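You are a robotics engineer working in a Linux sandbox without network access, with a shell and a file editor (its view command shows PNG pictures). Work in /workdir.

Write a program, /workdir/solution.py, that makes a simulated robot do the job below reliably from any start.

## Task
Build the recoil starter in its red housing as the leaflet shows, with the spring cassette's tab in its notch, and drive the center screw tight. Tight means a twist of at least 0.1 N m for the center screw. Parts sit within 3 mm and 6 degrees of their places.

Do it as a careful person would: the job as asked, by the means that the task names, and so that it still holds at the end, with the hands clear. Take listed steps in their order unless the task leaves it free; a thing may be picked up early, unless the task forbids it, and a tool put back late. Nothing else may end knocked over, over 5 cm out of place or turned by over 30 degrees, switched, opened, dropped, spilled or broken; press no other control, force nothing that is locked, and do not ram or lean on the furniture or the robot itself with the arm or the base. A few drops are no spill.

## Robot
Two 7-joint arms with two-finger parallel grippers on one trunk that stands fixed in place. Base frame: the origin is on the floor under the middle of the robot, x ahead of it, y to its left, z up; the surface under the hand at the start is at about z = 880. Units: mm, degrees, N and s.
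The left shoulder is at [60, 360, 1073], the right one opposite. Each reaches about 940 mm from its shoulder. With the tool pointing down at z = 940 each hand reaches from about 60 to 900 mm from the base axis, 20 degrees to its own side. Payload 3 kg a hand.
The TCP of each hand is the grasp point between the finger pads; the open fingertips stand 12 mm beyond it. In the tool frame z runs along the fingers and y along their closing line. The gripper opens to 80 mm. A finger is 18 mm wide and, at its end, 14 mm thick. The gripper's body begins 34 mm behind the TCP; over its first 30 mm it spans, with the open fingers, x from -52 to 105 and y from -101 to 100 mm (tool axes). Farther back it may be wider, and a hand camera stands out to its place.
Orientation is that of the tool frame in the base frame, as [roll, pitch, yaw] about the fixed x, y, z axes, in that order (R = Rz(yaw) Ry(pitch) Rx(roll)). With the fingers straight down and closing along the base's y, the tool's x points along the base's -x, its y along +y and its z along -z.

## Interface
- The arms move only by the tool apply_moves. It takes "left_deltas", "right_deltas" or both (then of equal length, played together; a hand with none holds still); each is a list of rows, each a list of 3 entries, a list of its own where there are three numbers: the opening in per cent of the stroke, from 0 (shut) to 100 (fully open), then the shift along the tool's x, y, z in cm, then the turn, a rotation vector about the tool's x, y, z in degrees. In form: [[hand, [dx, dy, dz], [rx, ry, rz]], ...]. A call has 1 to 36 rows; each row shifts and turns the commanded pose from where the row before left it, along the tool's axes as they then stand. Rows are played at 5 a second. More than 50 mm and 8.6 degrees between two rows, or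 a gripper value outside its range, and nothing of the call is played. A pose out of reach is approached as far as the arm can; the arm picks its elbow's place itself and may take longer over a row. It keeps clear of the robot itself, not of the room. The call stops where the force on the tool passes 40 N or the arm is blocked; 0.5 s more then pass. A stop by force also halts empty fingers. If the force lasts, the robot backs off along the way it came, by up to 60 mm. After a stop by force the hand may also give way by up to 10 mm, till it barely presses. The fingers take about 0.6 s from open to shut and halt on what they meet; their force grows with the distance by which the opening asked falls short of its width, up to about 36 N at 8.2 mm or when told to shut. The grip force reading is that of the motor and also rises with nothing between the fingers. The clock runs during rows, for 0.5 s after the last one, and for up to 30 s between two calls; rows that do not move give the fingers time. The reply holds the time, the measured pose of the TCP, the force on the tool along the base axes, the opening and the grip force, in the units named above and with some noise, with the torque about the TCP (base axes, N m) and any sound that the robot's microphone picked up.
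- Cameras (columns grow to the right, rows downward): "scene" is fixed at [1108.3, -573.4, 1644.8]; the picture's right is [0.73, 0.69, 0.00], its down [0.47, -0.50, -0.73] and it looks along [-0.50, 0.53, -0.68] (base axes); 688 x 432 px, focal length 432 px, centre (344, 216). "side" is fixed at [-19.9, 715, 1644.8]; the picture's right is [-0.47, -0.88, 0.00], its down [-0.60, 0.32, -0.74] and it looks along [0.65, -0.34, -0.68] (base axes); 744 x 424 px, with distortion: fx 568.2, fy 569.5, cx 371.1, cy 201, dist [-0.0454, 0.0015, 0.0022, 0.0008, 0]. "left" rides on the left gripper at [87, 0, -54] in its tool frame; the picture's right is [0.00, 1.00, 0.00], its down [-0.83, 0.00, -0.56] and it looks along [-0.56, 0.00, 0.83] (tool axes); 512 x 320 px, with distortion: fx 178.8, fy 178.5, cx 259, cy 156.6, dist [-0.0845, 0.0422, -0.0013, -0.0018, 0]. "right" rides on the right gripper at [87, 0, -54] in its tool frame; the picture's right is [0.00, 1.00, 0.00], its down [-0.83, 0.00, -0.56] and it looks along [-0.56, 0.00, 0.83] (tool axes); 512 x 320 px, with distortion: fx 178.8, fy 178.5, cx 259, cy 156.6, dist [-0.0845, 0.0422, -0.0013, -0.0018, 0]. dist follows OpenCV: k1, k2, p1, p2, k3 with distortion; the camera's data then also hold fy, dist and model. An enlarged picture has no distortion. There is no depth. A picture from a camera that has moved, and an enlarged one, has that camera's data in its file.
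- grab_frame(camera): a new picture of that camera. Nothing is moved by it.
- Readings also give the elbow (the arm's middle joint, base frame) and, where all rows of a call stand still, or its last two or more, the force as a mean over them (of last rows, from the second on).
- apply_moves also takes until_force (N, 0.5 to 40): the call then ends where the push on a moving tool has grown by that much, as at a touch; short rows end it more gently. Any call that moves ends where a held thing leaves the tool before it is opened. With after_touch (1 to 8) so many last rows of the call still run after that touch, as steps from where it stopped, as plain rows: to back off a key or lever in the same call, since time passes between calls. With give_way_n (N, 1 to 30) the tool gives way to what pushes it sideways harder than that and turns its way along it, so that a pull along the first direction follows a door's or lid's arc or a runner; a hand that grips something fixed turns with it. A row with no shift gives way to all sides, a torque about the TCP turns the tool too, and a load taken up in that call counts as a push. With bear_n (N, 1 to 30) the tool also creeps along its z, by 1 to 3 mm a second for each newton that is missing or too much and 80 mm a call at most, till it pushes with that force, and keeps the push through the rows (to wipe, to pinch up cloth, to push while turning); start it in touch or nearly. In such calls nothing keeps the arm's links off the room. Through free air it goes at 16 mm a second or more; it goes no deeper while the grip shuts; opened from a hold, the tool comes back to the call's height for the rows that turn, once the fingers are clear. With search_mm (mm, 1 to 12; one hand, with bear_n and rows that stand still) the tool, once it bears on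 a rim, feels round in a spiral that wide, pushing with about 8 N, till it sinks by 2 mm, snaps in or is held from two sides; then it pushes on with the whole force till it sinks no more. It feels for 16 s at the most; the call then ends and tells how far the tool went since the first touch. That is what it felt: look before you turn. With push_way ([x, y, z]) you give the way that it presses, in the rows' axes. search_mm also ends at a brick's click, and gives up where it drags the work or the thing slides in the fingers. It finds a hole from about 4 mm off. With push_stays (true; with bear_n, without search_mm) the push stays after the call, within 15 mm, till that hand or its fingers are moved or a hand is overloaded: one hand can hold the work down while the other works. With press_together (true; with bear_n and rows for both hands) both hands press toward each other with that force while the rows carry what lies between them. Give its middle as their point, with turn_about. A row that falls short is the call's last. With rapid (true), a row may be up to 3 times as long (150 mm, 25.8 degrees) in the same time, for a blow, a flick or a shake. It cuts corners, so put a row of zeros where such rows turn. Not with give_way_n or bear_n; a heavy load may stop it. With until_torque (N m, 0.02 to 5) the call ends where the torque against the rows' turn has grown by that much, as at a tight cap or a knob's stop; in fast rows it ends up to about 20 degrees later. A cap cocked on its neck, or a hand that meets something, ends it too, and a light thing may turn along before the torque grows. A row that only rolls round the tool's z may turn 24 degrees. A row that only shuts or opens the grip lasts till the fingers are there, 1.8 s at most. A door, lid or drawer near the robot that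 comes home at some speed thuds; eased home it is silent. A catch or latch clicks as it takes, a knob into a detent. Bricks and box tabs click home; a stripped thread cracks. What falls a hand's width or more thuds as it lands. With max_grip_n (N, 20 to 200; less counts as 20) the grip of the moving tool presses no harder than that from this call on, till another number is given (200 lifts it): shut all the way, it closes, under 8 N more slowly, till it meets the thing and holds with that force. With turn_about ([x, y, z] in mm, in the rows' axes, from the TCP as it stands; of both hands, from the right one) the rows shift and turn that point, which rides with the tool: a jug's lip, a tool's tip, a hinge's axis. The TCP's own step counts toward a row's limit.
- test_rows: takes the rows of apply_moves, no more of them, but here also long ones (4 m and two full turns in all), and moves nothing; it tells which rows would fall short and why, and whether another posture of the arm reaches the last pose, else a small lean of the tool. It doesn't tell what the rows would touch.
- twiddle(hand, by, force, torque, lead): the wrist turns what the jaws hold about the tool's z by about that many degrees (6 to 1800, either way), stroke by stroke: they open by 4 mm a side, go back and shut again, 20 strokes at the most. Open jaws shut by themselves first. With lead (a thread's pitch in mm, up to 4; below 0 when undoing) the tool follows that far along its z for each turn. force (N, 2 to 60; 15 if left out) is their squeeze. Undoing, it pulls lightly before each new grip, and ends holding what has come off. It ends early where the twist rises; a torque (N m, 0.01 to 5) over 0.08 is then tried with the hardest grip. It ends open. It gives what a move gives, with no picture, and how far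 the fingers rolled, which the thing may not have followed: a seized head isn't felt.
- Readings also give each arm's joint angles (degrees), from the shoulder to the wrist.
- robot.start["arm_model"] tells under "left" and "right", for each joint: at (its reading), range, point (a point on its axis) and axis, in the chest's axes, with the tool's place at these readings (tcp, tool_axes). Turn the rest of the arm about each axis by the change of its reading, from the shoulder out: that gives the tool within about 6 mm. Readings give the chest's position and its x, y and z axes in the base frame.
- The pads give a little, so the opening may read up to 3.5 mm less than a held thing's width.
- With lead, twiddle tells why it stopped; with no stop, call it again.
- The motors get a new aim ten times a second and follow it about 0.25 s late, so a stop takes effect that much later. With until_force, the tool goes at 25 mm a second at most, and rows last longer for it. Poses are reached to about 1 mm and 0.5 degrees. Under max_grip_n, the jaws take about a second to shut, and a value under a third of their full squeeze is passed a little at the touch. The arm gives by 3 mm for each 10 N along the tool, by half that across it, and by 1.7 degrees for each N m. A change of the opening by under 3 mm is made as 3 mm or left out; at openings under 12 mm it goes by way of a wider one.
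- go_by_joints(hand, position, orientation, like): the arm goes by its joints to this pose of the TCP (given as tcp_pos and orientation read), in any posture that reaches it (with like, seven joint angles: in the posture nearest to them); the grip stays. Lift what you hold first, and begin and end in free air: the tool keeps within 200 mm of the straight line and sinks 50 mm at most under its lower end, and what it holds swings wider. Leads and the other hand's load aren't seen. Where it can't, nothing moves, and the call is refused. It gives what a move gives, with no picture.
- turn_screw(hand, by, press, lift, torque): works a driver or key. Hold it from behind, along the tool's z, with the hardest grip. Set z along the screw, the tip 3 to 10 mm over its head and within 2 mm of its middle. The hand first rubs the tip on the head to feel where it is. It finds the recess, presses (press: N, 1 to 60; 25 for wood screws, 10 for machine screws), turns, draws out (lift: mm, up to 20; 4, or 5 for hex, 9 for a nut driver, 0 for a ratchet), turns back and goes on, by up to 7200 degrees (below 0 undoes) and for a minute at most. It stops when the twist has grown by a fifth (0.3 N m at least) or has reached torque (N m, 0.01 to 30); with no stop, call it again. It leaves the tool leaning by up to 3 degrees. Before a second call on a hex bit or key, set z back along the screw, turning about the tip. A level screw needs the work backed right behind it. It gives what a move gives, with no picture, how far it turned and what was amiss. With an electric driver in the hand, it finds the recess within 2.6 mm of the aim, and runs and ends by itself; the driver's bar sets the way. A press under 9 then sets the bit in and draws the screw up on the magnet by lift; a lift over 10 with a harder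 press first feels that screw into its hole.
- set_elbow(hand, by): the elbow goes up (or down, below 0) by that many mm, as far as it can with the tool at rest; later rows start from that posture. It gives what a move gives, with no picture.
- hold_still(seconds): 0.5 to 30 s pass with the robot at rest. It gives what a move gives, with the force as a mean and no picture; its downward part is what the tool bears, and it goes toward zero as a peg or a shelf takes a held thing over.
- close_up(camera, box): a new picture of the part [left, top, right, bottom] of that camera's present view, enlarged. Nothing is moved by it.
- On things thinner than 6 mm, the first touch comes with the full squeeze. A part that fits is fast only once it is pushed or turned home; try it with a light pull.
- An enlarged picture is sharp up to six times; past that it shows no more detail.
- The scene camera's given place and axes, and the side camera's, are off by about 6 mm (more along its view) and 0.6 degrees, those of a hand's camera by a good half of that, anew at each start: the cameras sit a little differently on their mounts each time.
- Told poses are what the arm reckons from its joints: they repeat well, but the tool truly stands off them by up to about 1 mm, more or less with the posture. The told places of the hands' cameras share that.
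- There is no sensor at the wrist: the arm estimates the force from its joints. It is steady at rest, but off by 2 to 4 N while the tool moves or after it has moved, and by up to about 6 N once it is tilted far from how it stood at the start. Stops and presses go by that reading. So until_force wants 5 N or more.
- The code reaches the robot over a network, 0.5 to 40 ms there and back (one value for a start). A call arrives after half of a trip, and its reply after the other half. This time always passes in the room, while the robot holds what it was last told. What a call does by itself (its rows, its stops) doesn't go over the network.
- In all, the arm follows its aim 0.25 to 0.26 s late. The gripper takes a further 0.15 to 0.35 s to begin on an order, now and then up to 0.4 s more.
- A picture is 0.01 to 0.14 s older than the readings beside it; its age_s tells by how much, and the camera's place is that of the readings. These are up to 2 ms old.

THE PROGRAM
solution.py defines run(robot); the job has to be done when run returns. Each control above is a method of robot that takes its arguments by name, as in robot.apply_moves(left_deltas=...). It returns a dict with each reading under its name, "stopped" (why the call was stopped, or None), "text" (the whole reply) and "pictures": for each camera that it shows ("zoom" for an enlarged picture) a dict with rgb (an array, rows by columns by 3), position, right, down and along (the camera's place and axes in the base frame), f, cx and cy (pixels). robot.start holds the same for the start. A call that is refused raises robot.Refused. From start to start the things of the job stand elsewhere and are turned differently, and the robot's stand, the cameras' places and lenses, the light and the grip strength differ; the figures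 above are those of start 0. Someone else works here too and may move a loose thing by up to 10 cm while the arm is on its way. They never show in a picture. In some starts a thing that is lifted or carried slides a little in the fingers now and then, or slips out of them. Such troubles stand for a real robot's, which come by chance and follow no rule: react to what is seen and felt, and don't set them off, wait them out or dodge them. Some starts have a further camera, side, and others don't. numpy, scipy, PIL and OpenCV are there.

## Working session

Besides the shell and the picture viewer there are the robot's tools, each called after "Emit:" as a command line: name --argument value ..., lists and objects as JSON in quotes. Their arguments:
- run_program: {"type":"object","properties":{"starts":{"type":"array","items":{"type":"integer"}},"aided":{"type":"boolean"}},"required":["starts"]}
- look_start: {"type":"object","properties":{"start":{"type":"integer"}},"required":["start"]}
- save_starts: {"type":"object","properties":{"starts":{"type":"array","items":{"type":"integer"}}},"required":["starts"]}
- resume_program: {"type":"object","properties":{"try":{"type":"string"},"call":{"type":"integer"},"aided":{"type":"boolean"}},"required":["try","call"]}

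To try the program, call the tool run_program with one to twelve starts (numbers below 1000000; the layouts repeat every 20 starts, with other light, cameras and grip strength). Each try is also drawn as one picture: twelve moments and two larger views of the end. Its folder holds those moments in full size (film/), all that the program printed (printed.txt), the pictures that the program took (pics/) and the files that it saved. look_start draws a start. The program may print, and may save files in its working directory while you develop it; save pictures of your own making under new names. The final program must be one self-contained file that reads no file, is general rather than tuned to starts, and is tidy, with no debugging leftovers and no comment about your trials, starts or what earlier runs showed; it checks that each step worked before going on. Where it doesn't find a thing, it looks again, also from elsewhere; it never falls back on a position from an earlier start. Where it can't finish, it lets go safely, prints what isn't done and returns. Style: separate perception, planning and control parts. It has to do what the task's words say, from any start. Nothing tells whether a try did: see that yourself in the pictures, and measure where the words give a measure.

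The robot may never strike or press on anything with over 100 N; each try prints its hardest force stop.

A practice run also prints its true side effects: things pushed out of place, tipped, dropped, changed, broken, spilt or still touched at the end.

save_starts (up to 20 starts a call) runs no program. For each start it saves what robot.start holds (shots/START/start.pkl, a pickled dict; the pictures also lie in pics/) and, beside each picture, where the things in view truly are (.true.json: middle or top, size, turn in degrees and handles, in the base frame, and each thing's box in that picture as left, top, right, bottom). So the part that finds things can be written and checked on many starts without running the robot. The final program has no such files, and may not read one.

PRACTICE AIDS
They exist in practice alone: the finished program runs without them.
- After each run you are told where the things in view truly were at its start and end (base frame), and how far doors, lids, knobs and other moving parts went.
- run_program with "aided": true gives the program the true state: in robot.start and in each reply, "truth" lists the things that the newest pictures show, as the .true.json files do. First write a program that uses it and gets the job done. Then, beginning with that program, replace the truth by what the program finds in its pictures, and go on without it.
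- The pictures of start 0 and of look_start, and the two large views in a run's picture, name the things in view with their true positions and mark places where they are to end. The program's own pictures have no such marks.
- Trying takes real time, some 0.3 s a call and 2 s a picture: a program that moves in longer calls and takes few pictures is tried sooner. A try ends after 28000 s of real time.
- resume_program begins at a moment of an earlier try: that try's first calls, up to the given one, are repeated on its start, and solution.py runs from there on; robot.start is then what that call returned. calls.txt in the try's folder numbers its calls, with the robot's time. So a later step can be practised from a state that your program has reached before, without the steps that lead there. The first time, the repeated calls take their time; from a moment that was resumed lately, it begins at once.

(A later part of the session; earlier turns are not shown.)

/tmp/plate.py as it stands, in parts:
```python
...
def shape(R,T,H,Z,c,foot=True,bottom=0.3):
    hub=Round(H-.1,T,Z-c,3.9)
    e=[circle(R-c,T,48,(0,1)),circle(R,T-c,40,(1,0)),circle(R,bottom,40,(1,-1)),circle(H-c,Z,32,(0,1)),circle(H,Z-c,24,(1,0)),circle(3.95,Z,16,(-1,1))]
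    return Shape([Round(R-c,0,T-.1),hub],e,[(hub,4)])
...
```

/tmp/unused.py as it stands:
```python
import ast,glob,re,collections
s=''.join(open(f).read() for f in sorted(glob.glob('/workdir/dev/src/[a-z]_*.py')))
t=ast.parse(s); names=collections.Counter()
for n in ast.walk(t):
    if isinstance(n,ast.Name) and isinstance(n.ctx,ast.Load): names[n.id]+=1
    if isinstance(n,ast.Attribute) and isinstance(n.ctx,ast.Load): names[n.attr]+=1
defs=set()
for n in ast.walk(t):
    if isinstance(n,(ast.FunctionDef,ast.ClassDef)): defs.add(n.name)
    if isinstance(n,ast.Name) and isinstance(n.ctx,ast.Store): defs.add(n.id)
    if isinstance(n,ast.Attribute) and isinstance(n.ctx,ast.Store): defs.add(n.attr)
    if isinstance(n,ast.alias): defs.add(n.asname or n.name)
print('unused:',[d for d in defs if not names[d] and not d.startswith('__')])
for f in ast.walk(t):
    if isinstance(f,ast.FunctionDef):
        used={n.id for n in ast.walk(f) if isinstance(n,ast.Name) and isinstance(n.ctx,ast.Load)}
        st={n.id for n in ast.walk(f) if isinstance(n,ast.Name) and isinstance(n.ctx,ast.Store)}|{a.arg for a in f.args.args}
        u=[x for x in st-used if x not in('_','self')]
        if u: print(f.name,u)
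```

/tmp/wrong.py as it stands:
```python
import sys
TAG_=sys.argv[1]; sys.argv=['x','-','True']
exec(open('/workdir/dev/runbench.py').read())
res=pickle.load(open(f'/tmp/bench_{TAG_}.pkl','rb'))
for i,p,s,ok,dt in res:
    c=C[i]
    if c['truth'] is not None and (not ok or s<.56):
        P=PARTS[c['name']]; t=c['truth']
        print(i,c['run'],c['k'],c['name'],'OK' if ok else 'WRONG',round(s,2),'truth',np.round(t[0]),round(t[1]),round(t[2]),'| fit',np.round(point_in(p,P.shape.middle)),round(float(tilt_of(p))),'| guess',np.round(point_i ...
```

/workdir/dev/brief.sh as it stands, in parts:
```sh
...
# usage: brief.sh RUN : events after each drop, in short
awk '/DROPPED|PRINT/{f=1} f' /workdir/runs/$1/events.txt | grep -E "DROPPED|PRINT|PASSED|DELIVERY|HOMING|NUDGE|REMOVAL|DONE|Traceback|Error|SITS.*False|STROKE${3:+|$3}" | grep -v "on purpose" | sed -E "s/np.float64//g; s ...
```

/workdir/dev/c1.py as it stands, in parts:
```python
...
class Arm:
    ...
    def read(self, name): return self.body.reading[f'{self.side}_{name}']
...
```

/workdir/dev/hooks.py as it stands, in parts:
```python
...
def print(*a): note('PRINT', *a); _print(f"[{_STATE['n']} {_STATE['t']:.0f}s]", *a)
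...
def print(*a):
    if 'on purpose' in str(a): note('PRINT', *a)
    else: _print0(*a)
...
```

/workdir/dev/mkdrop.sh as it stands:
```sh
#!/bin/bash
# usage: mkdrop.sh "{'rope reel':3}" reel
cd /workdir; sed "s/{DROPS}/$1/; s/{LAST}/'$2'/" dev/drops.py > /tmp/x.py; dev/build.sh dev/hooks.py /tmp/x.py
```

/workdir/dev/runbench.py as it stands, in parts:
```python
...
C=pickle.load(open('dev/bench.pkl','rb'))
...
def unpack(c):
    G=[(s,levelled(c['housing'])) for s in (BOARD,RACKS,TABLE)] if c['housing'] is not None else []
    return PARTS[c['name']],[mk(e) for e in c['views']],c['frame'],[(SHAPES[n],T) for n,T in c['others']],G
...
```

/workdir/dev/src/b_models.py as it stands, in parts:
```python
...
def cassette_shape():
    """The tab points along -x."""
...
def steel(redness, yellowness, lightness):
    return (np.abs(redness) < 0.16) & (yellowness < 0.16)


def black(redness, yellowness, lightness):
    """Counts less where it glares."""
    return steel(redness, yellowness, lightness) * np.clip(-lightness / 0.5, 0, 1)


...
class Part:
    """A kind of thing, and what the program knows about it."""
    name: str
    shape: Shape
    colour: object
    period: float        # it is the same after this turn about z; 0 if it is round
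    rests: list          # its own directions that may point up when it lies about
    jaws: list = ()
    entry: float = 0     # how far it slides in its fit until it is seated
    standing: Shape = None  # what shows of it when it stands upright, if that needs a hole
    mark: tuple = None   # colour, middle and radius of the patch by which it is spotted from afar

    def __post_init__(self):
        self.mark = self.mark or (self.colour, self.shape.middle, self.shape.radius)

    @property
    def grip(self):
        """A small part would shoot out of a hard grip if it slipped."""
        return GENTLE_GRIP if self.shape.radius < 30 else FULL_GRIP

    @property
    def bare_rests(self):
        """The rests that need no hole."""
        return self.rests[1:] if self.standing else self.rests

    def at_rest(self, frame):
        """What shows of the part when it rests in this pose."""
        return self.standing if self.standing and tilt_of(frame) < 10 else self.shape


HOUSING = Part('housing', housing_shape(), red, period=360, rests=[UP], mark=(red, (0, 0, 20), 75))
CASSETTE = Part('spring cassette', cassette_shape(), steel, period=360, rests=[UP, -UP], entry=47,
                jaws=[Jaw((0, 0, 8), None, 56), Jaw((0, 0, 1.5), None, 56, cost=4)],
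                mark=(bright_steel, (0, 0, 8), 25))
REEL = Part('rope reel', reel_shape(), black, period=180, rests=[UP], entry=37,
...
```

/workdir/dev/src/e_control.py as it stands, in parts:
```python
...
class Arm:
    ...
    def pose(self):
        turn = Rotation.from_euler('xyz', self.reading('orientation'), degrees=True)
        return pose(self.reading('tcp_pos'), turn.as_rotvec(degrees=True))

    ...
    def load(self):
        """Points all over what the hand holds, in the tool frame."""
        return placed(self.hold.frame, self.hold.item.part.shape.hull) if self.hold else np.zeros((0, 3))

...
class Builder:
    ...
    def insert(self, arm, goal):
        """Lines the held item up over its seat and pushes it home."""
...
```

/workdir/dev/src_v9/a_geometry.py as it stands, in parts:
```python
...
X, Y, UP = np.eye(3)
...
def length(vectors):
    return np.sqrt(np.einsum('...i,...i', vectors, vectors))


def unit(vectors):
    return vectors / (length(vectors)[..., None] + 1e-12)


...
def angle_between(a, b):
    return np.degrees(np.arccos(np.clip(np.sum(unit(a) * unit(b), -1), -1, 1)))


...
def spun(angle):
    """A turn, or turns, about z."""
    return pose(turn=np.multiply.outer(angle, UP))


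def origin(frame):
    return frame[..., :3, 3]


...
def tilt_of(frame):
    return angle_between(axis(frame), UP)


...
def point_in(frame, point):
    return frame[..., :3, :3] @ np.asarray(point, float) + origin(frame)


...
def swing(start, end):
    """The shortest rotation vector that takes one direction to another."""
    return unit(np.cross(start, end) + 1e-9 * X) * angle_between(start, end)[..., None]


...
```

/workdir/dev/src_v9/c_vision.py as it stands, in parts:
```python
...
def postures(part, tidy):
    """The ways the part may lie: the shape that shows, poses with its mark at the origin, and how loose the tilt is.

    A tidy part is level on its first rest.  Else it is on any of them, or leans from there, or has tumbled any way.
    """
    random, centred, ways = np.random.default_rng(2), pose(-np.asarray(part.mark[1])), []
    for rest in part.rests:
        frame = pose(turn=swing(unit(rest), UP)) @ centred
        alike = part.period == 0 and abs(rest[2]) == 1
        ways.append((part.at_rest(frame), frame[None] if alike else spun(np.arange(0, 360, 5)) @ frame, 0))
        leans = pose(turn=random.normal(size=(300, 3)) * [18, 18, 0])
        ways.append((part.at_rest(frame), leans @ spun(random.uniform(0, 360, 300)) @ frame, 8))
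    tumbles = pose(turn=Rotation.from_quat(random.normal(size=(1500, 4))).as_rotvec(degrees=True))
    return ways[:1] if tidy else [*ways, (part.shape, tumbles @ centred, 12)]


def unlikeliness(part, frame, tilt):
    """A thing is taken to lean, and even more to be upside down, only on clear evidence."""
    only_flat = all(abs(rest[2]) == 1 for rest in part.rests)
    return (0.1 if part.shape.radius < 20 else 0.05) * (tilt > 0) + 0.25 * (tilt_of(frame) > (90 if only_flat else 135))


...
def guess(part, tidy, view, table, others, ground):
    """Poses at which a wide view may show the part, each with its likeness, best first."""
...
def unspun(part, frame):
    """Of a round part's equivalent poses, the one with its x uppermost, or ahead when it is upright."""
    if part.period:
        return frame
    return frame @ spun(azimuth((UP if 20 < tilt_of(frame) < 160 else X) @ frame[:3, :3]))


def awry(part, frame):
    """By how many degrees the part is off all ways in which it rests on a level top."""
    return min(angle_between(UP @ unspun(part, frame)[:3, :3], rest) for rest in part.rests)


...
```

```bash
cd /workdir; cat > /tmp/ed.py <<'EOF'
import sys; sys.path.insert(0,'/workdir/dev'); from edit import *
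sub('b','''    mark: tuple = None   # colour, middle and radius of the patch by which it is spotted from afar
''','''    mark: tuple = None   # colour, middle and radius of the patch by which it is spotted from afar
    rolls: bool = False  # it may stay on its edge after a fall
''')
sub('b','mark=(bright_steel, (0, 0, 8), 25))','mark=(bright_steel, (0, 0, 8), 25), rolls=True)')
sub('c','''    tumbles = pose(turn=Rotation''','''    if part.rolls:
        on_edge = pose(-0.8 * part.mark[2] * UP, 90 * X) @ spun(np.arange(0, 360, 45)) @ centred
        ways.append((part.shape, (spun(np.arange(0, 360, 6))[:, None] @ on_edge).reshape(-1, 4, 4), 0))
    tumbles = pose(turn=Rotation''')
sub('c','''    A tidy part is level on its first rest.  Else it is on any of them, or leans from there, or has tumbled any way.
''','''    A tidy part is level on its first rest.  Else it is on any of them, or leans from there, or has tumbled any way.
    On its edge, it shows its colour only at the top of its rim.
''')
sub('c','(tilt_of(frame) > (90 if only_flat else 135))','(tilt_of(frame) > (100 if only_flat else 135))')
sub('c','''    return min(angle_between(UP @ unspun(part, frame)[:3, :3], rest) for rest in part.rests)
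''','''    angles = [angle_between(UP @ unspun(part, frame)[:3, :3], rest) for rest in part.rests]
    return min(angles + [abs(tilt_of(frame) - 90)] * part.rolls)
''')
EOF
python /tmp/ed.py; cat > /tmp/gb.py <<'EOF'
import sys
PATCH_=sys.argv[1:]; sys.argv=['x','-','True']+PATCH_
exec(open('/workdir/dev/runbench.py').read())
GS=pickle.load(open('/tmp/gset.pkl','rb'))
def g1(i):
    c=GS[i]; P,V,F,O,G=unpack(c); gs=guess(P,False,V[0],origin(c['housing'])[2]-9,O,G)
    d=[length(point_in(f,P.shape.middle)-c['truth'][0]) for f,s in gs]
    k=next((k for k in range(len(d)) if d[k]<45),None)
    return c['run'],c['i'],c['truth'][2],k,k is not None and (round(d[k]),round(float(tilt_of(gs[k][0]))),round(gs[k][1],2)),[round(s,2) for f,s in gs[:4]]
sys.modules['x']=sys.modules['__main__']
with mp.get_context('fork').Pool(2) as pool:
    for r in pool.map(g1,range(len(GS)),1): print(*r)
EOF
OMP_NUM_THREADS=1 python /tmp/gb.py | sed 's/np.float64//g';  OMP_NUM_THREADS=1 python dev/runbench.py c1 "name in ('spring cassette',)"; OMP_NUM_THREADS=1 python /tmp/wrong.py c1
```

```text
041_start108 24 6 0 (2, 30, (0.73)) [(0.73), (0.56), (0.38), (0.29)]
041_start109 24 22 0 (1, 22, (0.66)) [(0.66), (0.42), (0.3), (0.27)]
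041_start110 24 19 0 (8, 19, (0.64)) [(0.64), (0.51), (0.27), (0.23)]
041_start110 31 0 0 (2, 0, (0.76)) [(0.76), (0.55), (0.47), (0.27)]
041_start111 24 55 1 (6, 54, (0.55)) [(0.6), (0.55), (0.32), (0.22)]
041_start111 32 180 0 (3, 0, (0.64)) [(0.64), (0.49), (0.33), (0.29)]
041_start111 36 180 0 (6, 0, (0.62)) [(0.62), (0.58), (0.51), (0.5)]
043_start112 26 0 0 (4, 0, (0.73)) [(0.73), (0.6), (0.6), (0.6)]
049_start45 47 0 0 (4, 0, (0.6)) [(0.6), (0.4), (0.22), (0.16)]
049_start52 46 0 0 (3, 0, (0.59)) [(0.59), (0.42), (0.23), (0.19)]
051_start118 29 42 0 (2, 44, (0.62)) [(0.62), (0.37), (0.26), (0.24)]
051_start118 38 0 0 (4, 0, (0.74)) [(0.74), (0.54), (0.36), (0.36)]
051_start119 27 7 0 (4, 0, (0.75)) [(0.75), (0.55), (0.32), (0.24)]
051_start120 39 39 0 (2, 0, (0.69)) [(0.69), (0.34), (0.25), (0.23)]
051_start121 27 90 3 (12, 111, (0.3)) [(0.6), (0.4), (0.31), (0.3)]
051_start121 32 90 0 (13, 66, (0.53)) [(0.53), (0.53), (0.48), (0.27)]
051_start121 39 90 None False [(0.65), (0.44), (0.39), (0.37)]
051_start121 44 90 3 (6, 90, (0.33)) [(0.53), (0.5), (0.43), (0.33)]
051_start121 113 90 2 (12, 110, (0.26)) [(0.42), (0.38), (0.26), (0.25)]
051_start122 27 31 0 (7, 27, (0.75)) [(0.75), (0.33), (0.3), (0.26)]
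051_start123 27 90 0 (7, 90, (0.64)) [(0.64), (0.37), (0.29), (0.28)]
051_start123 32 90 0 (12, 90, (0.67)) [(0.67), (0.48), (0.43)]
051_start123 45 0 0 (4, 0, (0.79)) [(0.79), (0.45), (0.37)]
054_start124 27 23 0 (5, 55, (0.6)) [(0.6), (0.38), (0.34), (0.31)]
054_start124 41 0 0 (3, 0, (0.76)) [(0.76), (0.47), (0.41), (0.37)]
054_start125 29 23 0 (11, 18, (0.64)) [(0.64), (0.6), (0.57), (0.33)]
054_start126 29 23 0 (3, 21, (0.59)) [(0.59), (0.57), (0.54), (0.36)]
054_start126 101 0 1 (5, 0, (0.62)) [(0.72), (0.62), (0.54), (0.26)]
054_start126 113 0 1 (42, 66, (0.62)) [(0.71), (0.62), (0.41), (0.19)]
054_start126 122 0 0 (4, 0, (0.56)) [(0.56), (0.5), (0.47)]
054_start126 143 0 None False [(0.69), (0.57), (0.34)]
054_start127 27 23 2 (11, 21, (0.54)) [(0.55), (0.55), (0.54), (0.52)]
054_start128 39 9 0 (5, 0, (0.72)) [(0.72), (0.56), (0.52), (0.33)]
054_start129 29 90 2 (5, 64, (0.27)) [(0.37), (0.33), (0.27), (0.24)]
054_start129 32 90 2 (41, 63, (0.44)) [(0.49), (0.48), (0.44), (0.25)]
054_start129 39 90 None False [(0.62), (0.45), (0.38), (0.35)]
054_start129 44 90 2 (29, 55, (0.47)) [(0.54), (0.5), (0.47), (0.31)]
054_start129 94 90 2 (7, 90, (0.26)) [(0.4), (0.4), (0.26), (0.19)]
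('spring cassette', 'flat') {'n': 62, 'right>.42': 3, 'right>.56': 54, 'wrong<': 3, 'wrong>.42': 2}
('spring cassette', 'neg') {'n': 11, 'wrong<': 10, 'wrong>.42': 1}
('spring cassette', 'odd') {'n': 38, 'right>.56': 36, 'wrong<': 2}
time 5.106325266837837
509 054_start126 61 spring cassette WRONG 0.5 truth [785. 277. 899.] -89 0 | fit [789. 294. 886.] 0 | guess [794. 284. 896.] 0
512 054_start126 67 spring cassette WRONG 0.27 truth [785. 321. 899.] -89 0 | fit [770. 319. 925.] 66 | guess [785. 291. 898.] 0
515 054_start126 85 spring cassette WRONG 0.35 truth [784. 331. 899.] -89 0 | fit [790. 334. 911.] 65 | guess [798. 315. 909.] 66
516 054_start126 92 spring cassette WRONG 0.24 truth [784. 331. 899.] -89 0 | fit [802. 345. 881.] 0 | guess [806. 313. 914.] 81
517 054_start126 107 spring cassette OK 0.49 truth [770. 344. 899.] -89 0 | fit [770. 343. 898.] 0 | guess [763. 341. 910.] 113
518 054_start126 108 spring cassette OK 0.48 truth [770. 344. 899.] -89 0 | fit [770. 344. 898.] 0 | guess [788. 341. 900.] 62
519 054_start126 131 spring cassette OK 0.52 truth [769. 373. 899.] -89 0 | fit [768. 371. 900.] 1 | guess [769. 344. 899.] 0
520 054_start126 132 spring cassette WRONG 0.55 truth [769. 373. 899.] -89 0 | fit [769. 390. 888.] 5 | guess [782. 386. 886.] 0
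593 054_start129 16 spring cassette WRONG 0.18 truth [759.  -3. 923.] -20 90 | fit [806.  -7. 894.] 0 | guess [794.  10. 907.] 63
594 054_start129 20 spring cassette WRONG 0.27 truth [759.  -3. 923.] -20 90 | fit [779.  -3. 913.] 100 | guess [761. -32. 918.] 55
```

```bash
cd /workdir; cat > /tmp/p1.py <<'EOF'
def mirror(redness, yellowness, lightness):
    return np.maximum(steel(redness, yellowness, lightness), np.clip(1 - redness, 0, 1) * (redness > 0) * (yellowness < 0.1))
CASSETTE.colour=mirror
EOF
OMP_NUM_THREADS=1 python /tmp/gb.py /tmp/p1.py | sed 's/np.float64//g' | awk '$3==90 || $4!=0';  OMP_NUM_THREADS=1 python dev/runbench.py c2 "name in ('spring cassette',) and (odd or neg)" /tmp/p1.py; OMP_NUM_THREADS=1 python /tmp/wrong.py c2; python - <<'EOF'
import pickle
for t in ('c1','c2'):
    r={x[0]:x for x in pickle.load(open(f'/tmp/bench_{t}.pkl','rb'))}
    print(t,[(i,round(r[i][2],2)) for i in (352,353,398,399,593,594)], sorted(round(r[i][2],2) for i in r if i>640)[-5:])
EOF
```

```text
041_start111 24 55 1 (17, 45, (0.5)) [(0.56), (0.5), (0.3), (0.22)]
051_start121 27 90 3 (10, 111, (0.3)) [(0.62), (0.4), (0.31), (0.3)]
051_start121 32 90 1 (16, 62, (0.5)) [(0.53), (0.5), (0.48), (0.27)]
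051_start121 39 90 None False [(0.63), (0.44), (0.39), (0.39)]
051_start121 44 90 3 (34, 49, (0.39)) [(0.53), (0.51), (0.43), (0.39)]
051_start121 113 90 2 (15, 111, (0.33)) [(0.42), (0.38), (0.33), (0.26)]
051_start123 27 90 0 (7, 90, (0.64)) [(0.64), (0.36), (0.29), (0.28)]
051_start123 32 90 0 (12, 90, (0.67)) [(0.67), (0.48), (0.43)]
054_start126 101 0 1 (2, 0, (0.62)) [(0.76), (0.62), (0.54), (0.26)]
054_start126 113 0 1 (42, 67, (0.64)) [(0.71), (0.64), (0.41), (0.19)]
054_start126 143 0 None False [(0.67), (0.57), (0.34)]
054_start127 27 23 2 (11, 21, (0.54)) [(0.55), (0.55), (0.54), (0.53)]
054_start129 29 90 1 (11, 90, (0.34)) [(0.37), (0.34), (0.33), (0.2)]
054_start129 32 90 2 (21, 115, (0.35)) [(0.49), (0.48), (0.35), (0.25)]
054_start129 39 90 None False [(0.62), (0.45), (0.38), (0.36)]
054_start129 44 90 2 (29, 54, (0.49)) [(0.54), (0.5), (0.49), (0.31)]
054_start129 94 90 2 (11, 90, (0.33)) [(0.4), (0.4), (0.33), (0.19)]
('spring cassette', 'neg') {'n': 11, 'wrong<': 10, 'wrong>.42': 1}
('spring cassette', 'odd') {'n': 38, 'right>.56': 36, 'wrong<': 2}
time 4.827061441183673
593 054_start129 16 spring cassette WRONG 0.21 truth [759.  -3. 923.] -20 90 | fit [796.   3. 906.] 19 | guess [794.  10. 907.] 63
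594 054_start129 20 spring cassette WRONG 0.22 truth [759.  -3. 923.] -20 90 | fit [795.  -5. 903.] 80 | guess [761. -32. 918.] 55
c1 [(352, 0.63), (353, 0.64), (398, 0.63), (399, 0.62), (593, 0.18), (594, 0.27)] [0.39, 0.41, 0.41, 0.41, 0.43]
c2 [(352, 0.71), (353, 0.71), (398, 0.63), (399, 0.63), (593, 0.21), (594, 0.22)] [0.39, 0.41, 0.41, 0.41, 0.43]
```

```bash
cd /workdir; for S in "1500 8" "3000 12"; do set -- $S; cat > /tmp/p2.py <<EOF
def postures(part, tidy):
    random, centred, ways = np.random.default_rng(2), pose(-np.asarray(part.mark[1])), []
    for rest in part.rests:
        frame = pose(turn=swing(unit(rest), UP)) @ centred
        alike = part.period == 0 and abs(rest[2]) == 1
        ways.append((part.at_rest(frame), frame[None] if alike else spun(np.arange(0, 360, 5)) @ frame, 0))
        leans = pose(turn=random.normal(size=(300, 3)) * [18, 18, 0])
        ways.append((part.at_rest(frame), leans @ spun(random.uniform(0, 360, 300)) @ frame, 8))
    if part.rolls:
        yaws, spins = spun(random.uniform(0, 360, (2, $1)).ravel()).reshape(2,-1,4,4)
        on_edge = pose(random.normal(size=($1, 3)) * [$2,$2,3] - 0.8 * part.mark[2] * UP, 90 * X)
        ways.append((part.shape, yaws @ on_edge @ spins @ centred, 0))
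    tumbles = pose(turn=Rotation.from_quat(random.normal(size=(1500, 4))).as_rotvec(degrees=True))
    return ways[:1] if tidy else [*ways, (part.shape, tumbles @ centred, 12)]
EOF
OMP_NUM_THREADS=1 python /tmp/gb.py /tmp/p1.py /tmp/p2.py | sed 's/np.float64//g' | awk '$3==90';  OMP_NUM_THREADS=1 python dev/runbench.py c3 "name in ('spring cassette',) and (odd and t[2]>80 and t[2]<100)" /tmp/p1.py /tmp/p2.py; OMP_NUM_THREADS=1 python /tmp/wrong.py c3; done
```

```text
051_start121 27 90 2 (27, 90, (0.32)) [(0.62), (0.4), (0.32), (0.3)]
051_start121 32 90 0 (19, 64, (0.54)) [(0.54), (0.53), (0.49), (0.3)]
051_start121 39 90 None False [(0.63), (0.5), (0.39), (0.39)]
051_start121 44 90 0 (6, 90, (0.59)) [(0.59), (0.54), (0.51), (0.43)]
051_start121 113 90 1 (19, 90, (0.34)) [(0.42), (0.34), (0.33), (0.29)]
051_start123 27 90 0 (4, 90, (0.63)) [(0.63), (0.35), (0.31), (0.3)]
051_start123 32 90 0 (5, 90, (0.65)) [(0.65), (0.46), (0.42)]
054_start129 29 90 0 (15, 90, (0.37)) [(0.37), (0.33), (0.3), (0.21)]
054_start129 32 90 2 (1, 90, (0.42)) [(0.49), (0.48), (0.42), (0.24)]
054_start129 39 90 None False [(0.62), (0.47), (0.39), (0.36)]
054_start129 44 90 2 (10, 90, (0.49)) [(0.51), (0.5), (0.49), (0.33)]
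054_start129 94 90 1 (17, 90, (0.33)) [(0.4), (0.33), (0.28), (0.21)]
('spring cassette', 'odd') {'n': 6, 'right>.42': 1, 'right>.56': 4, 'wrong<': 1}
time 5.868754952833332
593 054_start129 16 spring cassette WRONG 0.21 truth [759.  -3. 923.] -20 90 | fit [796.   3. 906.] 19 | guess [794.  10. 907.] 63
594 054_start129 20 spring cassette OK 0.5 truth [759.  -3. 923.] -20 90 | fit [760.   1. 923.] 82 | guess [761. -32. 918.] 55
051_start121 27 90 3 (21, 90, (0.35)) [(0.62), (0.46), (0.38), (0.35)]
051_start121 32 90 0 (17, 68, (0.53)) [(0.53), (0.53), (0.48), (0.23)]
051_start121 39 90 None False [(0.63), (0.43), (0.4), (0.39)]
051_start121 44 90 0 (8, 90, (0.59)) [(0.59), (0.52), (0.48), (0.43)]
051_start121 113 90 2 (28, 64, (0.32)) [(0.42), (0.36), (0.32), (0.28)]
051_start123 27 90 0 (8, 86, (0.61)) [(0.61), (0.37), (0.35), (0.31)]
051_start123 32 90 0 (15, 90, (0.7)) [(0.7), (0.48), (0.46)]
054_start129 29 90 3 (25, 90, (0.33)) [(0.39), (0.35), (0.33), (0.33)]
054_start129 32 90 2 (6, 90, (0.39)) [(0.49), (0.48), (0.39), (0.27)]
054_start129 39 90 None False [(0.62), (0.47), (0.41), (0.36)]
054_start129 44 90 0 (5, 90, (0.54)) [(0.54), (0.52), (0.5), (0.37)]
054_start129 94 90 3 (17, 90, (0.34)) [(0.4), (0.35), (0.35), (0.34)]
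('spring cassette', 'odd') {'n': 6, 'right>.56': 4, 'wrong<': 2}
time 7.312479676833334
593 054_start129 16 spring cassette WRONG 0.21 truth [759.  -3. 923.] -20 90 | fit [796.   3. 906.] 19 | guess [794.  10. 907.] 63
594 054_start129 20 spring cassette WRONG 0.29 truth [759.  -3. 923.] -20 90 | fit [774.  -1. 914.] 99 | guess [761. -32. 918.] 55
```

```bash
cd /workdir; cat > /tmp/ed.py <<'EOF'
import sys; sys.path.insert(0,'/workdir/dev'); from edit import *
sub('c','''        on_edge = pose(-0.8 * part.mark[2] * UP, 90 * X) @ spun(np.arange(0, 360, 45)) @ centred
        ways.append((part.shape, (spun(np.arange(0, 360, 6))[:, None] @ on_edge).reshape(-1, 4, 4), 0))
''','''        yaws, spins = map(spun, random.uniform(0, 360, (2, 1500)))
        on_edge = pose(random.normal(size=(1500, 3)) * [8, 8, 3] - 0.8 * part.mark[2] * UP, 90 * X)
        ways.append((part.shape, yaws @ on_edge @ spins @ centred, 0))
''')
sub('b','''def black(redness''','''def polished_steel(redness, yellowness, lightness):
    """Also counts a little where it mirrors the red housing."""
    return np.maximum(steel(redness, yellowness, lightness), (1 - redness) * (redness > 0) * (yellowness < 0.1))


def black(redness''')
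sub('b',"cassette_shape(), steel, period=360, rests=[UP, -UP], entry=47,","cassette_shape(), polished_steel, period=360, rests=[UP, -UP], entry=47,")
EOF
python /tmp/ed.py; OMP_NUM_THREADS=1 python dev/runbench.py c4 "name in ('spring cassette',) and run!='054_start126' or name in ('pawl','friction plate') and not odd and i%2==0"; OMP_NUM_THREADS=1 python /tmp/wrong.py c4; awk 'length>120' dev/src/*
```

```text
('friction plate', 'flat') {'n': 14, 'right>.42': 1, 'right>.56': 13}
('pawl', 'flat') {'n': 29, 'right>.56': 29}
('pawl', 'neg') {'n': 10, 'wrong<': 8, 'wrong>.42': 2}
('spring cassette', 'flat') {'n': 49, 'right>.56': 49}
('spring cassette', 'neg') {'n': 8, 'wrong<': 5, 'wrong>.42': 3}
('spring cassette', 'odd') {'n': 36, 'right>.42': 1, 'right>.56': 34, 'wrong<': 1}
time 4.4351137328767125
256 051_start118 160 friction plate OK 0.55 truth [ 813. -170.  894.] -89 0 | fit [ 813. -168.  894.] 0 | guess [ 817. -169.  887.] 0
593 054_start129 16 spring cassette WRONG 0.21 truth [759.  -3. 923.] -20 90 | fit [796.   3. 906.] 19 | guess [794.  10. 907.] 63
594 054_start129 20 spring cassette OK 0.5 truth [759.  -3. 923.] -20 90 | fit [760.   1. 923.] 82 | guess [761. -32. 918.] 55
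    return (0.1 if part.shape.radius < 20 else 0.05) * (tilt > 0) + 0.25 * (tilt_of(frame) > (100 if only_flat else 135))
```

```bash
cd /workdir; cat > /tmp/ed.py <<'EOF'
import sys; sys.path.insert(0,'/workdir/dev'); from edit import *
sub('c','''    only_flat = all(abs(rest[2]) == 1 for rest in part.rests)
    return (0.1 if part.shape.radius < 20 else 0.05) * (tilt > 0) + 0.25 * (tilt_of(frame) > (100 if only_flat else 135))
''','''    upside_down = tilt_of(frame) > (100 if all(abs(rest[2]) == 1 for rest in part.rests) else 135)
    return (0.1 if part.shape.radius < 20 else 0.05) * (tilt > 0) + 0.25 * upside_down
''')
EOF
python /tmp/ed.py; cat > /tmp/neg.py <<'EOF'
import sys
TAG_=sys.argv[1]; sys.argv=['x','-','True']
exec(open('/workdir/dev/runbench.py').read())
for i,p,s,ok,dt in pickle.load(open(f'/tmp/bench_{TAG_}.pkl','rb')):
    c=C[i]
    if c['truth'] is None: print(i,c['run'],c['name'],round(s,2),'old',round(c['old'],2),np.round(origin(p)),round(float(tilt_of(p))))
EOF
OMP_NUM_THREADS=1 python /tmp/neg.py c4
```

```text
624 044_start116 pawl 0.39 old 0.35 [905. 374. 887.] 53
626 044_start117 pawl 0.44 old 0.44 [897. 379. 888.] 0
628 044_start117 pawl 0.3 old 0.3 [908. 377. 886.] 25
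630 045_start116 pawl 0.31 old 0.31 [ 671. -190.  904.] 74
632 045_start117 pawl 0.31 old 0.31 [ 825. -284.  898.] 0
634 045_start117 pawl 0.36 old 0.36 [902. 369. 890.] 0
636 046_start116 pawl 0.34 old 0.34 [ 814. -288.  895.] 0
638 046_start117 pawl 0.41 old 0.41 [896. 376. 891.] 0
640 049_start45 spring cassette 0.29 old 0.34 [812.  72. 913.] 48
644 051_start121 spring cassette 0.24 old 0.33 [719. 370. 903.] 70
645 051_start121 spring cassette 0.47 old 0.43 [660. 220. 903.] 57
646 051_start121 spring cassette 0.44 old 0.41 [665. 370. 910.] 51
648 051_start122 pawl 0.3 old 0.3 [ 815. -301.  894.] 0
654 054_start127 spring cassette 0.2 old 0.32 [669. 231. 907.] 55
656 054_start127 pawl 0.42 old 0.42 [904. 372. 889.] 0
657 054_start129 spring cassette 0.34 old 0.34 [ 683. -304.  900.] 53
658 054_start129 spring cassette 0.43 old 0.39 [658. 229. 907.] 60
659 054_start129 spring cassette 0.3 old 0.31 [739. 178. 879.] 0
```

```bash
cd /workdir; dev/mkdrop.sh "{'spring cassette':1,'rope reel':1,'friction collar':1,'pawl':2,'friction plate':1,'center screw':2,'screwdriver':1}" back; python -c "import ast;ast.parse(open('solution.py').read())"; python /tmp/unused.py; cat dev/brief.sh; cat dev/ev.sh
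```

```text
2565 solution.py
unused: ['_']
red ['yellowness', 'lightness']
green ['lightness']
yellow ['lightness']
grey ['lightness']
steel ['lightness']
inset ['xy']
#!/bin/bash
# usage: brief.sh RUN : events after each drop, in short
awk '/DROPPED|PRINT/{f=1} f' /workdir/runs/$1/events.txt | grep -E "DROPPED|PRINT|PASSED|DELIVERY|HOMING|NUDGE|REMOVAL|DONE|Traceback|Error|SITS.*False|STROKE${3:+|$3}" | grep -v "on purpose" | sed -E "s/np.float64//g; s/'starter pawl', //g; s/\[[-0-9., ]{25,}\]//g; s/ +/ /g; s/Trying again: //; s/ , / /g; s/'goal', ,? ?'twist', //g; s/'//g; s/^\[([0-9]+) [0-9]+s\]/\1/; s/spring |rope |friction |center //g" | cut -c1-${2:-150}
ev () 
{ 
    awk -F'[[ ]' -v a=$2 -v b=$3 '$2>=a && $2<=b' runs/$1/events.txt | sed -E 's/stopped in row ([0-9]+) \((left|right) hand\): the force on the tool changed.*/touch row \1/; s/ +/ /g' | cut -c1-170
}
```

Emit:
run_program --starts '[125,126,129,130]' --aided true

```text
start 125: the program ran to its end; ended at 1737 s after 1109 calls; force stops 0; side effects: none; picture: runs/056_start125/film.png
truly, at the start (base frame, mm): spring cassette middle [785.0, 268.0, 894.0], turned -35.0 degrees; rope reel middle [768.0, 162.0, 902.0], turned -70.0 degrees; starter pawl middle [772.0, -172.0, 902.0], turned -90.0 degrees; starter pawl middle [772.0, -220.0, 902.0], turned -90.0 degrees; friction collar middle [838.0, -210.0, 894.0], turned -90.0 degrees; friction plate middle [840.0, -300.0, 894.0], turned -90.0 degrees; starter housing middle [777.0, -1.0, 915.0], turned -90.0 degrees; starter job board middle [768.0, -20.0, 903.0], turned -90.0 degrees; cross screwdriver middle [694.0, -248.0, 904.0], turned -90.0 degrees; tire inflator pressure dial middle [922.0, 5.0, 940.0], turned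 to 0.0 degrees (shut 0.0, open 120.0); tire inflator start button middle [929.0, -50.0, 928.0], slid to -0.0 (shut 0.0, open 4.0)
truly, at the end (base frame, mm): spring cassette middle [762.0, -20.0, 899.0], turned -91.0 degrees; rope reel middle [768.0, -19.0, 917.0], turned -91.0 degrees; starter pawl middle [765.0, -1.0, 927.0], turned 91.0 degrees; friction collar middle [767.0, -20.0, 932.0], turned -176.0 degrees; friction plate middle [768.0, -19.0, 943.0], turned -145.0 degrees; cross screwdriver middle [692.0, -247.0, 904.0], turned -90.0 degrees; starter leaflet middle [622.0, 631.0, 1013.0], turned -78.0 degrees; maple block middle [770.0, -590.0, 915.0], turned 100.0 degrees; starter job board middle [768.0, -20.0, 903.0], turned -90.0 degrees; starter housing middle [777.0, -1.0, 915.0], turned -91.0 degrees
truly, parts that move: tire inflator pressure dial turns from 0 (shut) to 120 (open) degrees: 0 at the start, 0 to 0 on the way, 0 at the end; tire inflator start button slides from 0 (shut) to 4 (open) mm: -0 at the start, -0 to -0 on the way, -0 at the end; measuring drawer slides from 0 (shut) to 352 (open) mm: 0 at the start, 0 to 0 on the way, 0 at the end; spanners drawer slides from 0 (shut) to 352 (open) mm: 0 at the start, 0 to 0 on the way, 0 at the end; locks drawer slides from 0 (shut) to 352 (open) mm: 0 at the start, 0 to 0 on the way, 0 at the end; bronze bushing slides from 0 (shut) to 17 (open) mm: 0 at the start, 0 to 0 on the way, 0 at the end
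[202 297s] Trying again: the rope reel slipped out of the fingers.
[337 478s] Trying again: the right hand did not get to its place.
[1108 1733s] built

start 126: the program ran to its end; ended at 1838 s after 1155 calls; force stops 1, the hardest at 48 N; side effects: none; picture: runs/056_start126/film.png
truly, at the start (base frame, mm): spring cassette middle [785.0, 268.0, 894.0], turned -35.0 degrees; rope reel middle [768.0, 162.0, 902.0], turned -70.0 degrees; starter pawl middle [772.0, -172.0, 902.0], turned -90.0 degrees; starter pawl middle [772.0, -220.0, 902.0], turned -90.0 degrees; friction collar middle [838.0, -210.0, 894.0], turned -90.0 degrees; friction plate middle [840.0, -300.0, 894.0], turned -90.0 degrees; center screw middle [768.0, -270.0, 902.0], turned -90.0 degrees; cross screwdriver middle [694.0, -248.0, 904.0], turned -90.0 degrees; starter housing middle [777.0, -1.0, 915.0], turned -90.0 degrees; starter job board middle [768.0, -20.0, 903.0], turned -90.0 degrees
truly, at the end (base frame, mm): spring cassette middle [763.0, -20.0, 899.0], turned -90.0 degrees; rope reel middle [768.0, -20.0, 917.0], turned -90.0 degrees; starter pawl middle [766.0, -1.0, 927.0], turned 90.0 degrees; starter pawl middle [770.0, -39.0, 927.0], turned -91.0 degrees; friction collar middle [768.0, -20.0, 932.0], turned 0.0 degrees; friction plate middle [768.0, -20.0, 943.0], turned 178.0 degrees; cross screwdriver middle [691.0, -252.0, 904.0], turned -91.0 degrees; starter leaflet middle [682.0, 620.0, 1013.0], turned -78.0 degrees; maple block middle [770.0, -590.0, 915.0], turned 100.0 degrees; starter job board middle [768.0, -20.0, 903.0], turned -90.0 degrees; starter housing middle [777.0, -1.0, 915.0], turned -90.0 degrees
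truly, parts that move: measuring drawer slides from 0 (shut) to 352 (open) mm: 0 at the start, 0 to 0 on the way, 0 at the end; spanners drawer slides from 0 (shut) to 352 (open) mm: 0 at the start, 0 to 0 on the way, 0 at the end; tire inflator pressure dial turns from 0 (shut) to 120 (open) degrees: 0 at the start, 0 to 0 on the way, 0 at the end; tire inflator start button slides from 0 (shut) to 4 (open) mm: -0 at the start, -0 to -0 on the way, -0 at the end; locks drawer slides from 0 (shut) to 352 (open) mm: 0 at the start, 0 to 0 on the way, 0 at the end
[386 534s] Trying again: the left hand was stopped on its way.
[440 632s] Trying again: the pawl slipped out of the fingers.
[1154 1834s] built

start 129: the program ran to its end; ended at 2433 s after 1585 calls; force stops 0; side effects: none; picture: runs/056_start129/film.png
truly, at the start (base frame, mm): spring cassette middle [785.0, 268.0, 894.0], turned -35.0 degrees; rope reel middle [768.0, 162.0, 902.0], turned -70.0 degrees; starter pawl middle [772.0, -172.0, 902.0], turned -90.0 degrees; starter pawl middle [772.0, -220.0, 902.0], turned -90.0 degrees; friction collar middle [838.0, -210.0, 894.0], turned -90.0 degrees; friction plate middle [840.0, -300.0, 894.0], turned -90.0 degrees; center screw middle [768.0, -270.0, 902.0], turned -90.0 degrees; cross screwdriver middle [694.0, -248.0, 904.0], turned -90.0 degrees; starter housing middle [777.0, -1.0, 915.0], turned -90.0 degrees; starter job board middle [768.0, -20.0, 903.0], turned -90.0 degrees; tire inflator pressure dial middle [922.0, 5.0, 940.0], turned to 0.0 degrees (shut 0.0, open 120.0); starter leaflet middle [636.0, 615.0, 1013.0], turned -55.0 degrees; tire inflator start button middle [929.0, -50.0, 928.0], slid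 to -0.0 (shut 0.0, open 4.0)
truly, at the end (base frame, mm): spring cassette middle [763.0, -20.0, 899.0], turned -91.0 degrees; rope reel middle [767.0, -20.0, 917.0], turned -90.0 degrees; starter pawl middle [765.0, -1.0, 927.0], turned 90.0 degrees; starter pawl middle [769.0, -39.0, 927.0], turned -91.0 degrees; friction collar middle [767.0, -20.0, 932.0], turned -128.0 degrees; friction plate middle [767.0, -20.0, 943.0], turned -86.0 degrees; center screw middle [767.0, -20.0, 943.0], turned -138.0 degrees; cross screwdriver middle [692.0, -247.0, 904.0], turned -91.0 degrees; starter leaflet middle [636.0, 615.0, 1013.0], turned -55.0 degrees; maple block middle [770.0, -590.0, 915.0], turned 100.0 degrees; starter job board middle [768.0, -20.0, 903.0], turned -90.0 degrees; starter housing middle [776.0, -1.0, 915.0], turned -90.0 degrees
truly, parts that move: tire inflator pressure dial turns from 0 (shut) to 120 (open) degrees: 0 at the start, 0 to 0 on the way, 0 at the end; tire inflator start button slides from 0 (shut) to 4 (open) mm: -0 at the start, -0 to -0 on the way, -0 at the end
[170 275s] Trying again: the spring cassette does not sit in its place.
[419 633s] Trying again: the friction collar slipped out of the fingers.
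[475 717s] Trying again: the friction collar slipped out of the fingers.
[523 796s] Trying again: the friction collar is no longer where it was.
[694 1052s] Trying again: the pawl slipped out of the fingers.
[797 1195s] Trying again: the pawl has fallen in beside the reel.
[886 1321s] Trying again: the fingers did not get a hold on the pawl.
[916 1360s] Trying again: the fingers did not get a hold on the pawl.
[946 1400s] Trying again: the fingers did not get a hold on the pawl.
[1206 1782s] Trying again: the friction plate slipped out of the fingers.
[1584 2429s] built

start 130: the program ran to its end; ended at 3896 s after 2143 calls; force stops 1, the hardest at 52 N; side effects: vise block was pushed out of place; picture: runs/056_start130/film.png
truly, at the start (base frame, mm): spring cassette middle [785.0, 268.0, 894.0], turned -35.0 degrees; rope reel middle [768.0, 162.0, 902.0], turned -70.0 degrees; starter pawl middle [772.0, -172.0, 902.0], turned -90.0 degrees; starter pawl middle [772.0, -220.0, 902.0], turned -90.0 degrees; friction collar middle [838.0, -210.0, 894.0], turned -90.0 degrees; friction plate middle [840.0, -300.0, 894.0], turned -90.0 degrees; cross screwdriver middle [694.0, -248.0, 904.0], turned -90.0 degrees; starter housing middle [777.0, -1.0, 915.0], turned -90.0 degrees; starter job board middle [768.0, -20.0, 903.0], turned -90.0 degrees; tire inflator pressure dial middle [922.0, 5.0, 940.0], turned to 0.0 degrees (shut 0.0, open 120.0); maple block middle [770.0, -590.0, 915.0], turned 100.0 degrees; tire inflator start button middle [929.0, -50.0, 928.0], slid to -0.0 (shut 0.0, open 4.0); ball pressurizer cap middle [1100.0, 220.0, 1107.0], turned 90.0 degrees; tire inflator hose middle [991.0, -254.0, 942.0];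 tire inflator air chuck middle [990.0, -130.0, 1022.0], turned -90.0 degrees
truly, at the end (base frame, mm): spring cassette middle [761.0, -261.0, 921.0], turned -115.0 degrees; rope reel middle [810.0, -50.0, 902.0], turned -71.0 degrees; starter pawl middle [768.0, -396.0, 902.0], turned -88.0 degrees; starter pawl middle [767.0, -444.0, 902.0], turned -90.0 degrees; friction collar middle [832.0, -435.0, 894.0], turned -68.0 degrees; friction plate middle [834.0, -526.0, 894.0], turned -84.0 degrees; cross screwdriver middle [689.0, -472.0, 904.0], turned -91.0 degrees; starter housing middle [784.0, -248.0, 931.0], turned -114.0 degrees; starter job board middle [766.0, -244.0, 903.0], turned -91.0 degrees; starter leaflet middle [673.0, 630.0, 1013.0], turned -63.0 degrees; maple block middle [762.0, -651.0, 915.0], turned 93.0 degrees
truly, parts that move: tire inflator pressure dial turns from 0 (shut) to 120 (open) degrees: 0 at the start, 0 to 0 on the way, 0 at the end; tire inflator start button slides from 0 (shut) to 4 (open) mm: -0 at the start, -0 to -0 on the way, -0 at the end; measuring drawer slides from 0 (shut) to 352 (open) mm: 0 at the start, 0 to 0 on the way, 0 at the end; spanners drawer slides from 0 (shut) to 352 (open) mm: 0 at the start, 0 to 0 on the way, 0 at the end; locks drawer slides from 0 (shut) to 352 (open) mm: 0 at the start, 0 to 0 on the way, 0 at the end; bronze bushing slides from 0 (shut) to 17 (open) mm: 0 at the start, 0 to 0 on the way, 0 at the end
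[74 104s] Trying again: the fingers did not get a hold on the spring cassette.
[436 636s] Trying again: the pawl slipped out of the fingers.
[595 878s] Trying again: the friction plate slipped out of the fingers.
[1053 1771s] Trying again: the center screw is nowhere to be seen.
[1195 1971s] Trying again: the rope reel slipped out of the fingers.
[1394 2391s] Trying again: the center screw slipped out of the fingers.
[1495 2522s] Trying again: the housing is nowhere to be seen.
[1779 3162s] Trying again: the center screw is nowhere to be seen.
[1883 3307s] Trying again: the housing is nowhere to be seen.
[2142 3889s] STOPPED too much went wrong, and now the center screw is nowhere to be seen
```

```bash
cd /workdir; . dev/ev.sh; ev 056_start126 378 388; echo; dev/brief.sh 056_start130 130 | tail -42
```

```text
[380 522s] PASSED left 29.2
[385 533s] ! apply_moves ['stopped in row 8 (left hand): the force on the tool passed its limit at 48 N (the readings are from after the stop); the commanded']
[386 534s] PRINT Trying again: the left hand was stopped on its way.
[388 541s] ! apply_moves ['left hand out of reach, approached as far as the arm can: row 1 (row 1: the arm is stretched; short by 6.0 mm and 0.0 degrees)']

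266 DROPPED collar [([814.0, -126.0, 894.0], -106.0, 0)]
284 SITS collar False 
288 DELIVERY collar (right, 22.9, cost, 2.7, (-64.0)) 1.2s
315 DONE fit the collar
331 DELIVERY pawl (right, 30, cost, 6.3, (-53.0)) 1.0s
349 DROPPED pawl [([760.0, -112.0, 893.0], 30.0, 90), ([772.0, -220.0, 902.0], -90.0, 0)]
373 SITS pawl False 
377 DELIVERY pawl None 0.2s
377 REMOVAL pawl (right, 7, cost, 21.2, (6.0)) 8.0s
408 DELIVERY pawl (left, 7, cost, 19.2, (-70.0), ONWARD, (right, 30, cost, 0.0, (-56.0))) 0.3s
432 PASSED right 29.0
436 PRINT the pawl slipped out of the fingers.
461 SITS pawl False 
465 DELIVERY pawl (left, 7, cost, 20.6, (-70.0), ONWARD, (right, 30, cost, 0.0, (-56.0))) 0.3s
491 PASSED right 29.0
521 DONE fit the pawl
546 DELIVERY pawl (right, 30, cost, 5.9, (-55.0)) 0.4s
577 DONE fit the pawl
581 DELIVERY plate (right, 25.8, cost, 2.7, (26.0)) 2.8s
595 PRINT the plate slipped out of the fingers.
627 SITS plate False 
631 DELIVERY plate (right, 25.8, cost, 5.0, (27.0)) 1.7s
665 DONE fit the plate
675 DELIVERY screw (right, 10.8, cost, 2.7, (26.0)) 2.3s
693 DROPPED screw [([694.0, -248.0, 904.0], -90.0, 0)]
711 SITS screw False 
715 DELIVERY screw (right, 10.8, cost, 1.1, (26.0)) 2.0s
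728 DROPPED screw [([694.0, -248.0, 904.0], -90.0, 0)]
1053 PRINT the screw is nowhere to be seen.
1072 HOMING plate (right, 25.8, cost, 2.7, (4.0)) 2.0s
1097 HOMING pawl (right, 30, cost, 6.3, (-69.0)) 0.4s
1127 HOMING pawl (right, 30, cost, 7.8, (115.0)) 0.4s
1155 HOMING collar (right, 22.9, cost, 3.3, (11.0)) 1.1s
1181 HOMING reel (left, 57.8, cost, 3.3, (19.0)) 0.8s
1195 PRINT the reel slipped out of the fingers.
1215 HOMING reel (left, 57.8, cost, 3.3, (19.0)) 0.8s
1379 HOMING screw (right, 10.8, cost, 9.6, (7.0)) 1.9s
1394 PRINT the screw slipped out of the fingers.
1495 PRINT the housing is nowhere to be seen.
1779 PRINT the screw is nowhere to be seen.
1883 PRINT the housing is nowhere to be seen.
2142 PRINT STOPPED too much went wrong, and now the screw is nowhere to be seen
```

```bash
cd /workdir; . dev/ev.sh; ev 056_start126 350 388 | cut -c1-250; grep "^\[385\|^\[38[0-9]" runs/056_start126/calls.txt | head; sed -n '382,390p' runs/056_start126/calls.txt | cut -c1-300; echo; ev 056_start130 1376 1440 | cut -c1-200
```

```text
[350 476s] #71 identify pawl examine sup 0.81 [831.7, -34.4, 927.0, -54.5, -167.2, 0.6] d [-0.1 0. 0.1 0.4 -0.3 0.2] 2.3s
[350 476s] DELIVERY pawl ('right', 7, [0.3, -0.3, -14.5, -7.9, -19.0, -44.5], 'cost', 21.7, 'goal', [541.5, -0.2, 1012.6, -64.9, -56.8, -58.7], 'twist', np.float64(57.0),
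[352 481s] #72 track pawl close_on sup 0.95 [832.4, -34.4, 927.0, -54.9, -167.1, 0.7] d [ 0.6 -0. -0. -0.1 -0. -0.3] 0.1s
[356 485s] settled [ 0.1 -0.1 0.3] [-0.2 0.2 -0. ]
[359 490s] grip 5.8 20.4
[360 491s] TAKEN pawl right [ 32. 57. -16. 53. 12. 55. 11.] tilt 176.0
[368 506s] #73 track pawl close_on sup 0.97 [540.7, -0.5, 1012.7, -64.2, -56.9, -59.7] d [-0.3 -1.1 -0.4 0.8 -1. -0.1] 0.1s
[374 512s] settled [0.3 0.1 0. ] [ 0. -0.1 -0.1]
[377 517s] grip 29.2 18.1
[380 522s] PASSED left 29.2
[385 533s] ! apply_moves ['stopped in row 8 (left hand): the force on the tool passed its limit at 48 N (the readings are from after the stop); the commanded']
[386 534s] PRINT Trying again: the left hand was stopped on its way.
[388 541s] ! apply_moves ['left hand out of reach, approached as far as the arm can: row 1 (row 1: the arm is stretched; short by 6.0 mm and 0.0 degrees)']
382 526.4 s apply_moves
383 527.3 s apply_moves
384 530.9 s apply_moves
385 532.8 s apply_moves
386 534.5 s apply_moves
387 540.5 s apply_moves
388 541.2 s apply_moves
389 542.5 s apply_moves
390 543.6 s apply_moves

[1379 2362s] #278 identify center screw examine sup 0.12 [776.4, -284.3, 909.0, -46.4, -70.5, -54.9] d [ 32.7 -4.6 -5.2 -56.5 -10.8 81.1] 4.8s
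[1379 2362s] HOMING center screw ('right', 10.8, [0.0, 0.0, 25.5, 90.0, -155.9, -0.0], 'cost', 9.6, 'goal', [768.7, -269.8, 894.1, -0.1, 0.1, -60.0], 'twist', np.float64(
[1381 2372s] #279 track center screw* close_on sup 0.27 [767.9, -19.9, 924.5, -0.1, 0.1, 0.0] d [-0.1 0.4 -0. -0.1 0.1 0. ] 0.1s
[1385 2376s] settled [-0.1 -0.2 0.2] [-0.1 -0.1 -0.2]
[1388 2381s] grip 9.2 21.2
[1389 2383s] TAKEN center screw right [ 19. 55. 12. 50. -10. 76. -31.] tilt 0.0
[1392 2388s] ! apply_moves ['stopped in row 4 (right hand): the force on the tool passed its limit at 52 N (the readings are from after the stop); the commande']
[1393 2390s] ! apply_moves ['stopped in row 6 (right hand): the held thing left the tool; the commanded pose is now the measured one']
[1394 2391s] PRINT Trying again: the center screw slipped out of the fingers.
[1400 2398s] #280 track rim follow_board sup 0.27 [687.6, -96.3, 890.8, -0.2, -0.3, 6.0] d [16.6 -5.4 0.7 -0.1 -0.3 9.9] 0.2s
[1406 2404s] #281 track rim follow_board sup 0.12 [564.3, -148.1, 890.2, -0.1, -0.0, 8.1] d [ 0.6 -0.1 0.1 0. 0. 0.2] 0.2s
[1412 2411s] #282 track rim follow_board sup 0.35 [768.1, -261.1, 891.1, 0.3, -0.2, -14.9] d [-7.5 5.8 1. 0.3 -0.3 -0.2] 0.2s
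[1419 2420s] #283 track rim follow_board sup 0.25 [682.1, 271.8, 890.4, -0.2, 0.0, -3.2] d [14.5 1.3 0.4 -0.1 0. 0.1] 0.2s
[1426 2429s] #284 track rim follow_board sup 0.29 [745.8, -268.5, 888.9, -0.2, 0.1, -0.8] d [ 8.3 9.3 -1.2 -0.1 0.1 1.2] 0.2s
[1433 2440s] #285 track rim follow_board sup 0.20 [518.4, 277.3, 890.5, 0.1, 0.1, -14.5] d [19.2 7.6 0.4 0.2 0.1 0.8] 0.2s
[1440 2448s] #286 track rim follow_board sup 0.22 [332.0, -93.5, 890.3, -0.1, -0.0, 4.3] d [ 0.3 -0.3 0.2 0. 0. 0.2] 0.2s
```

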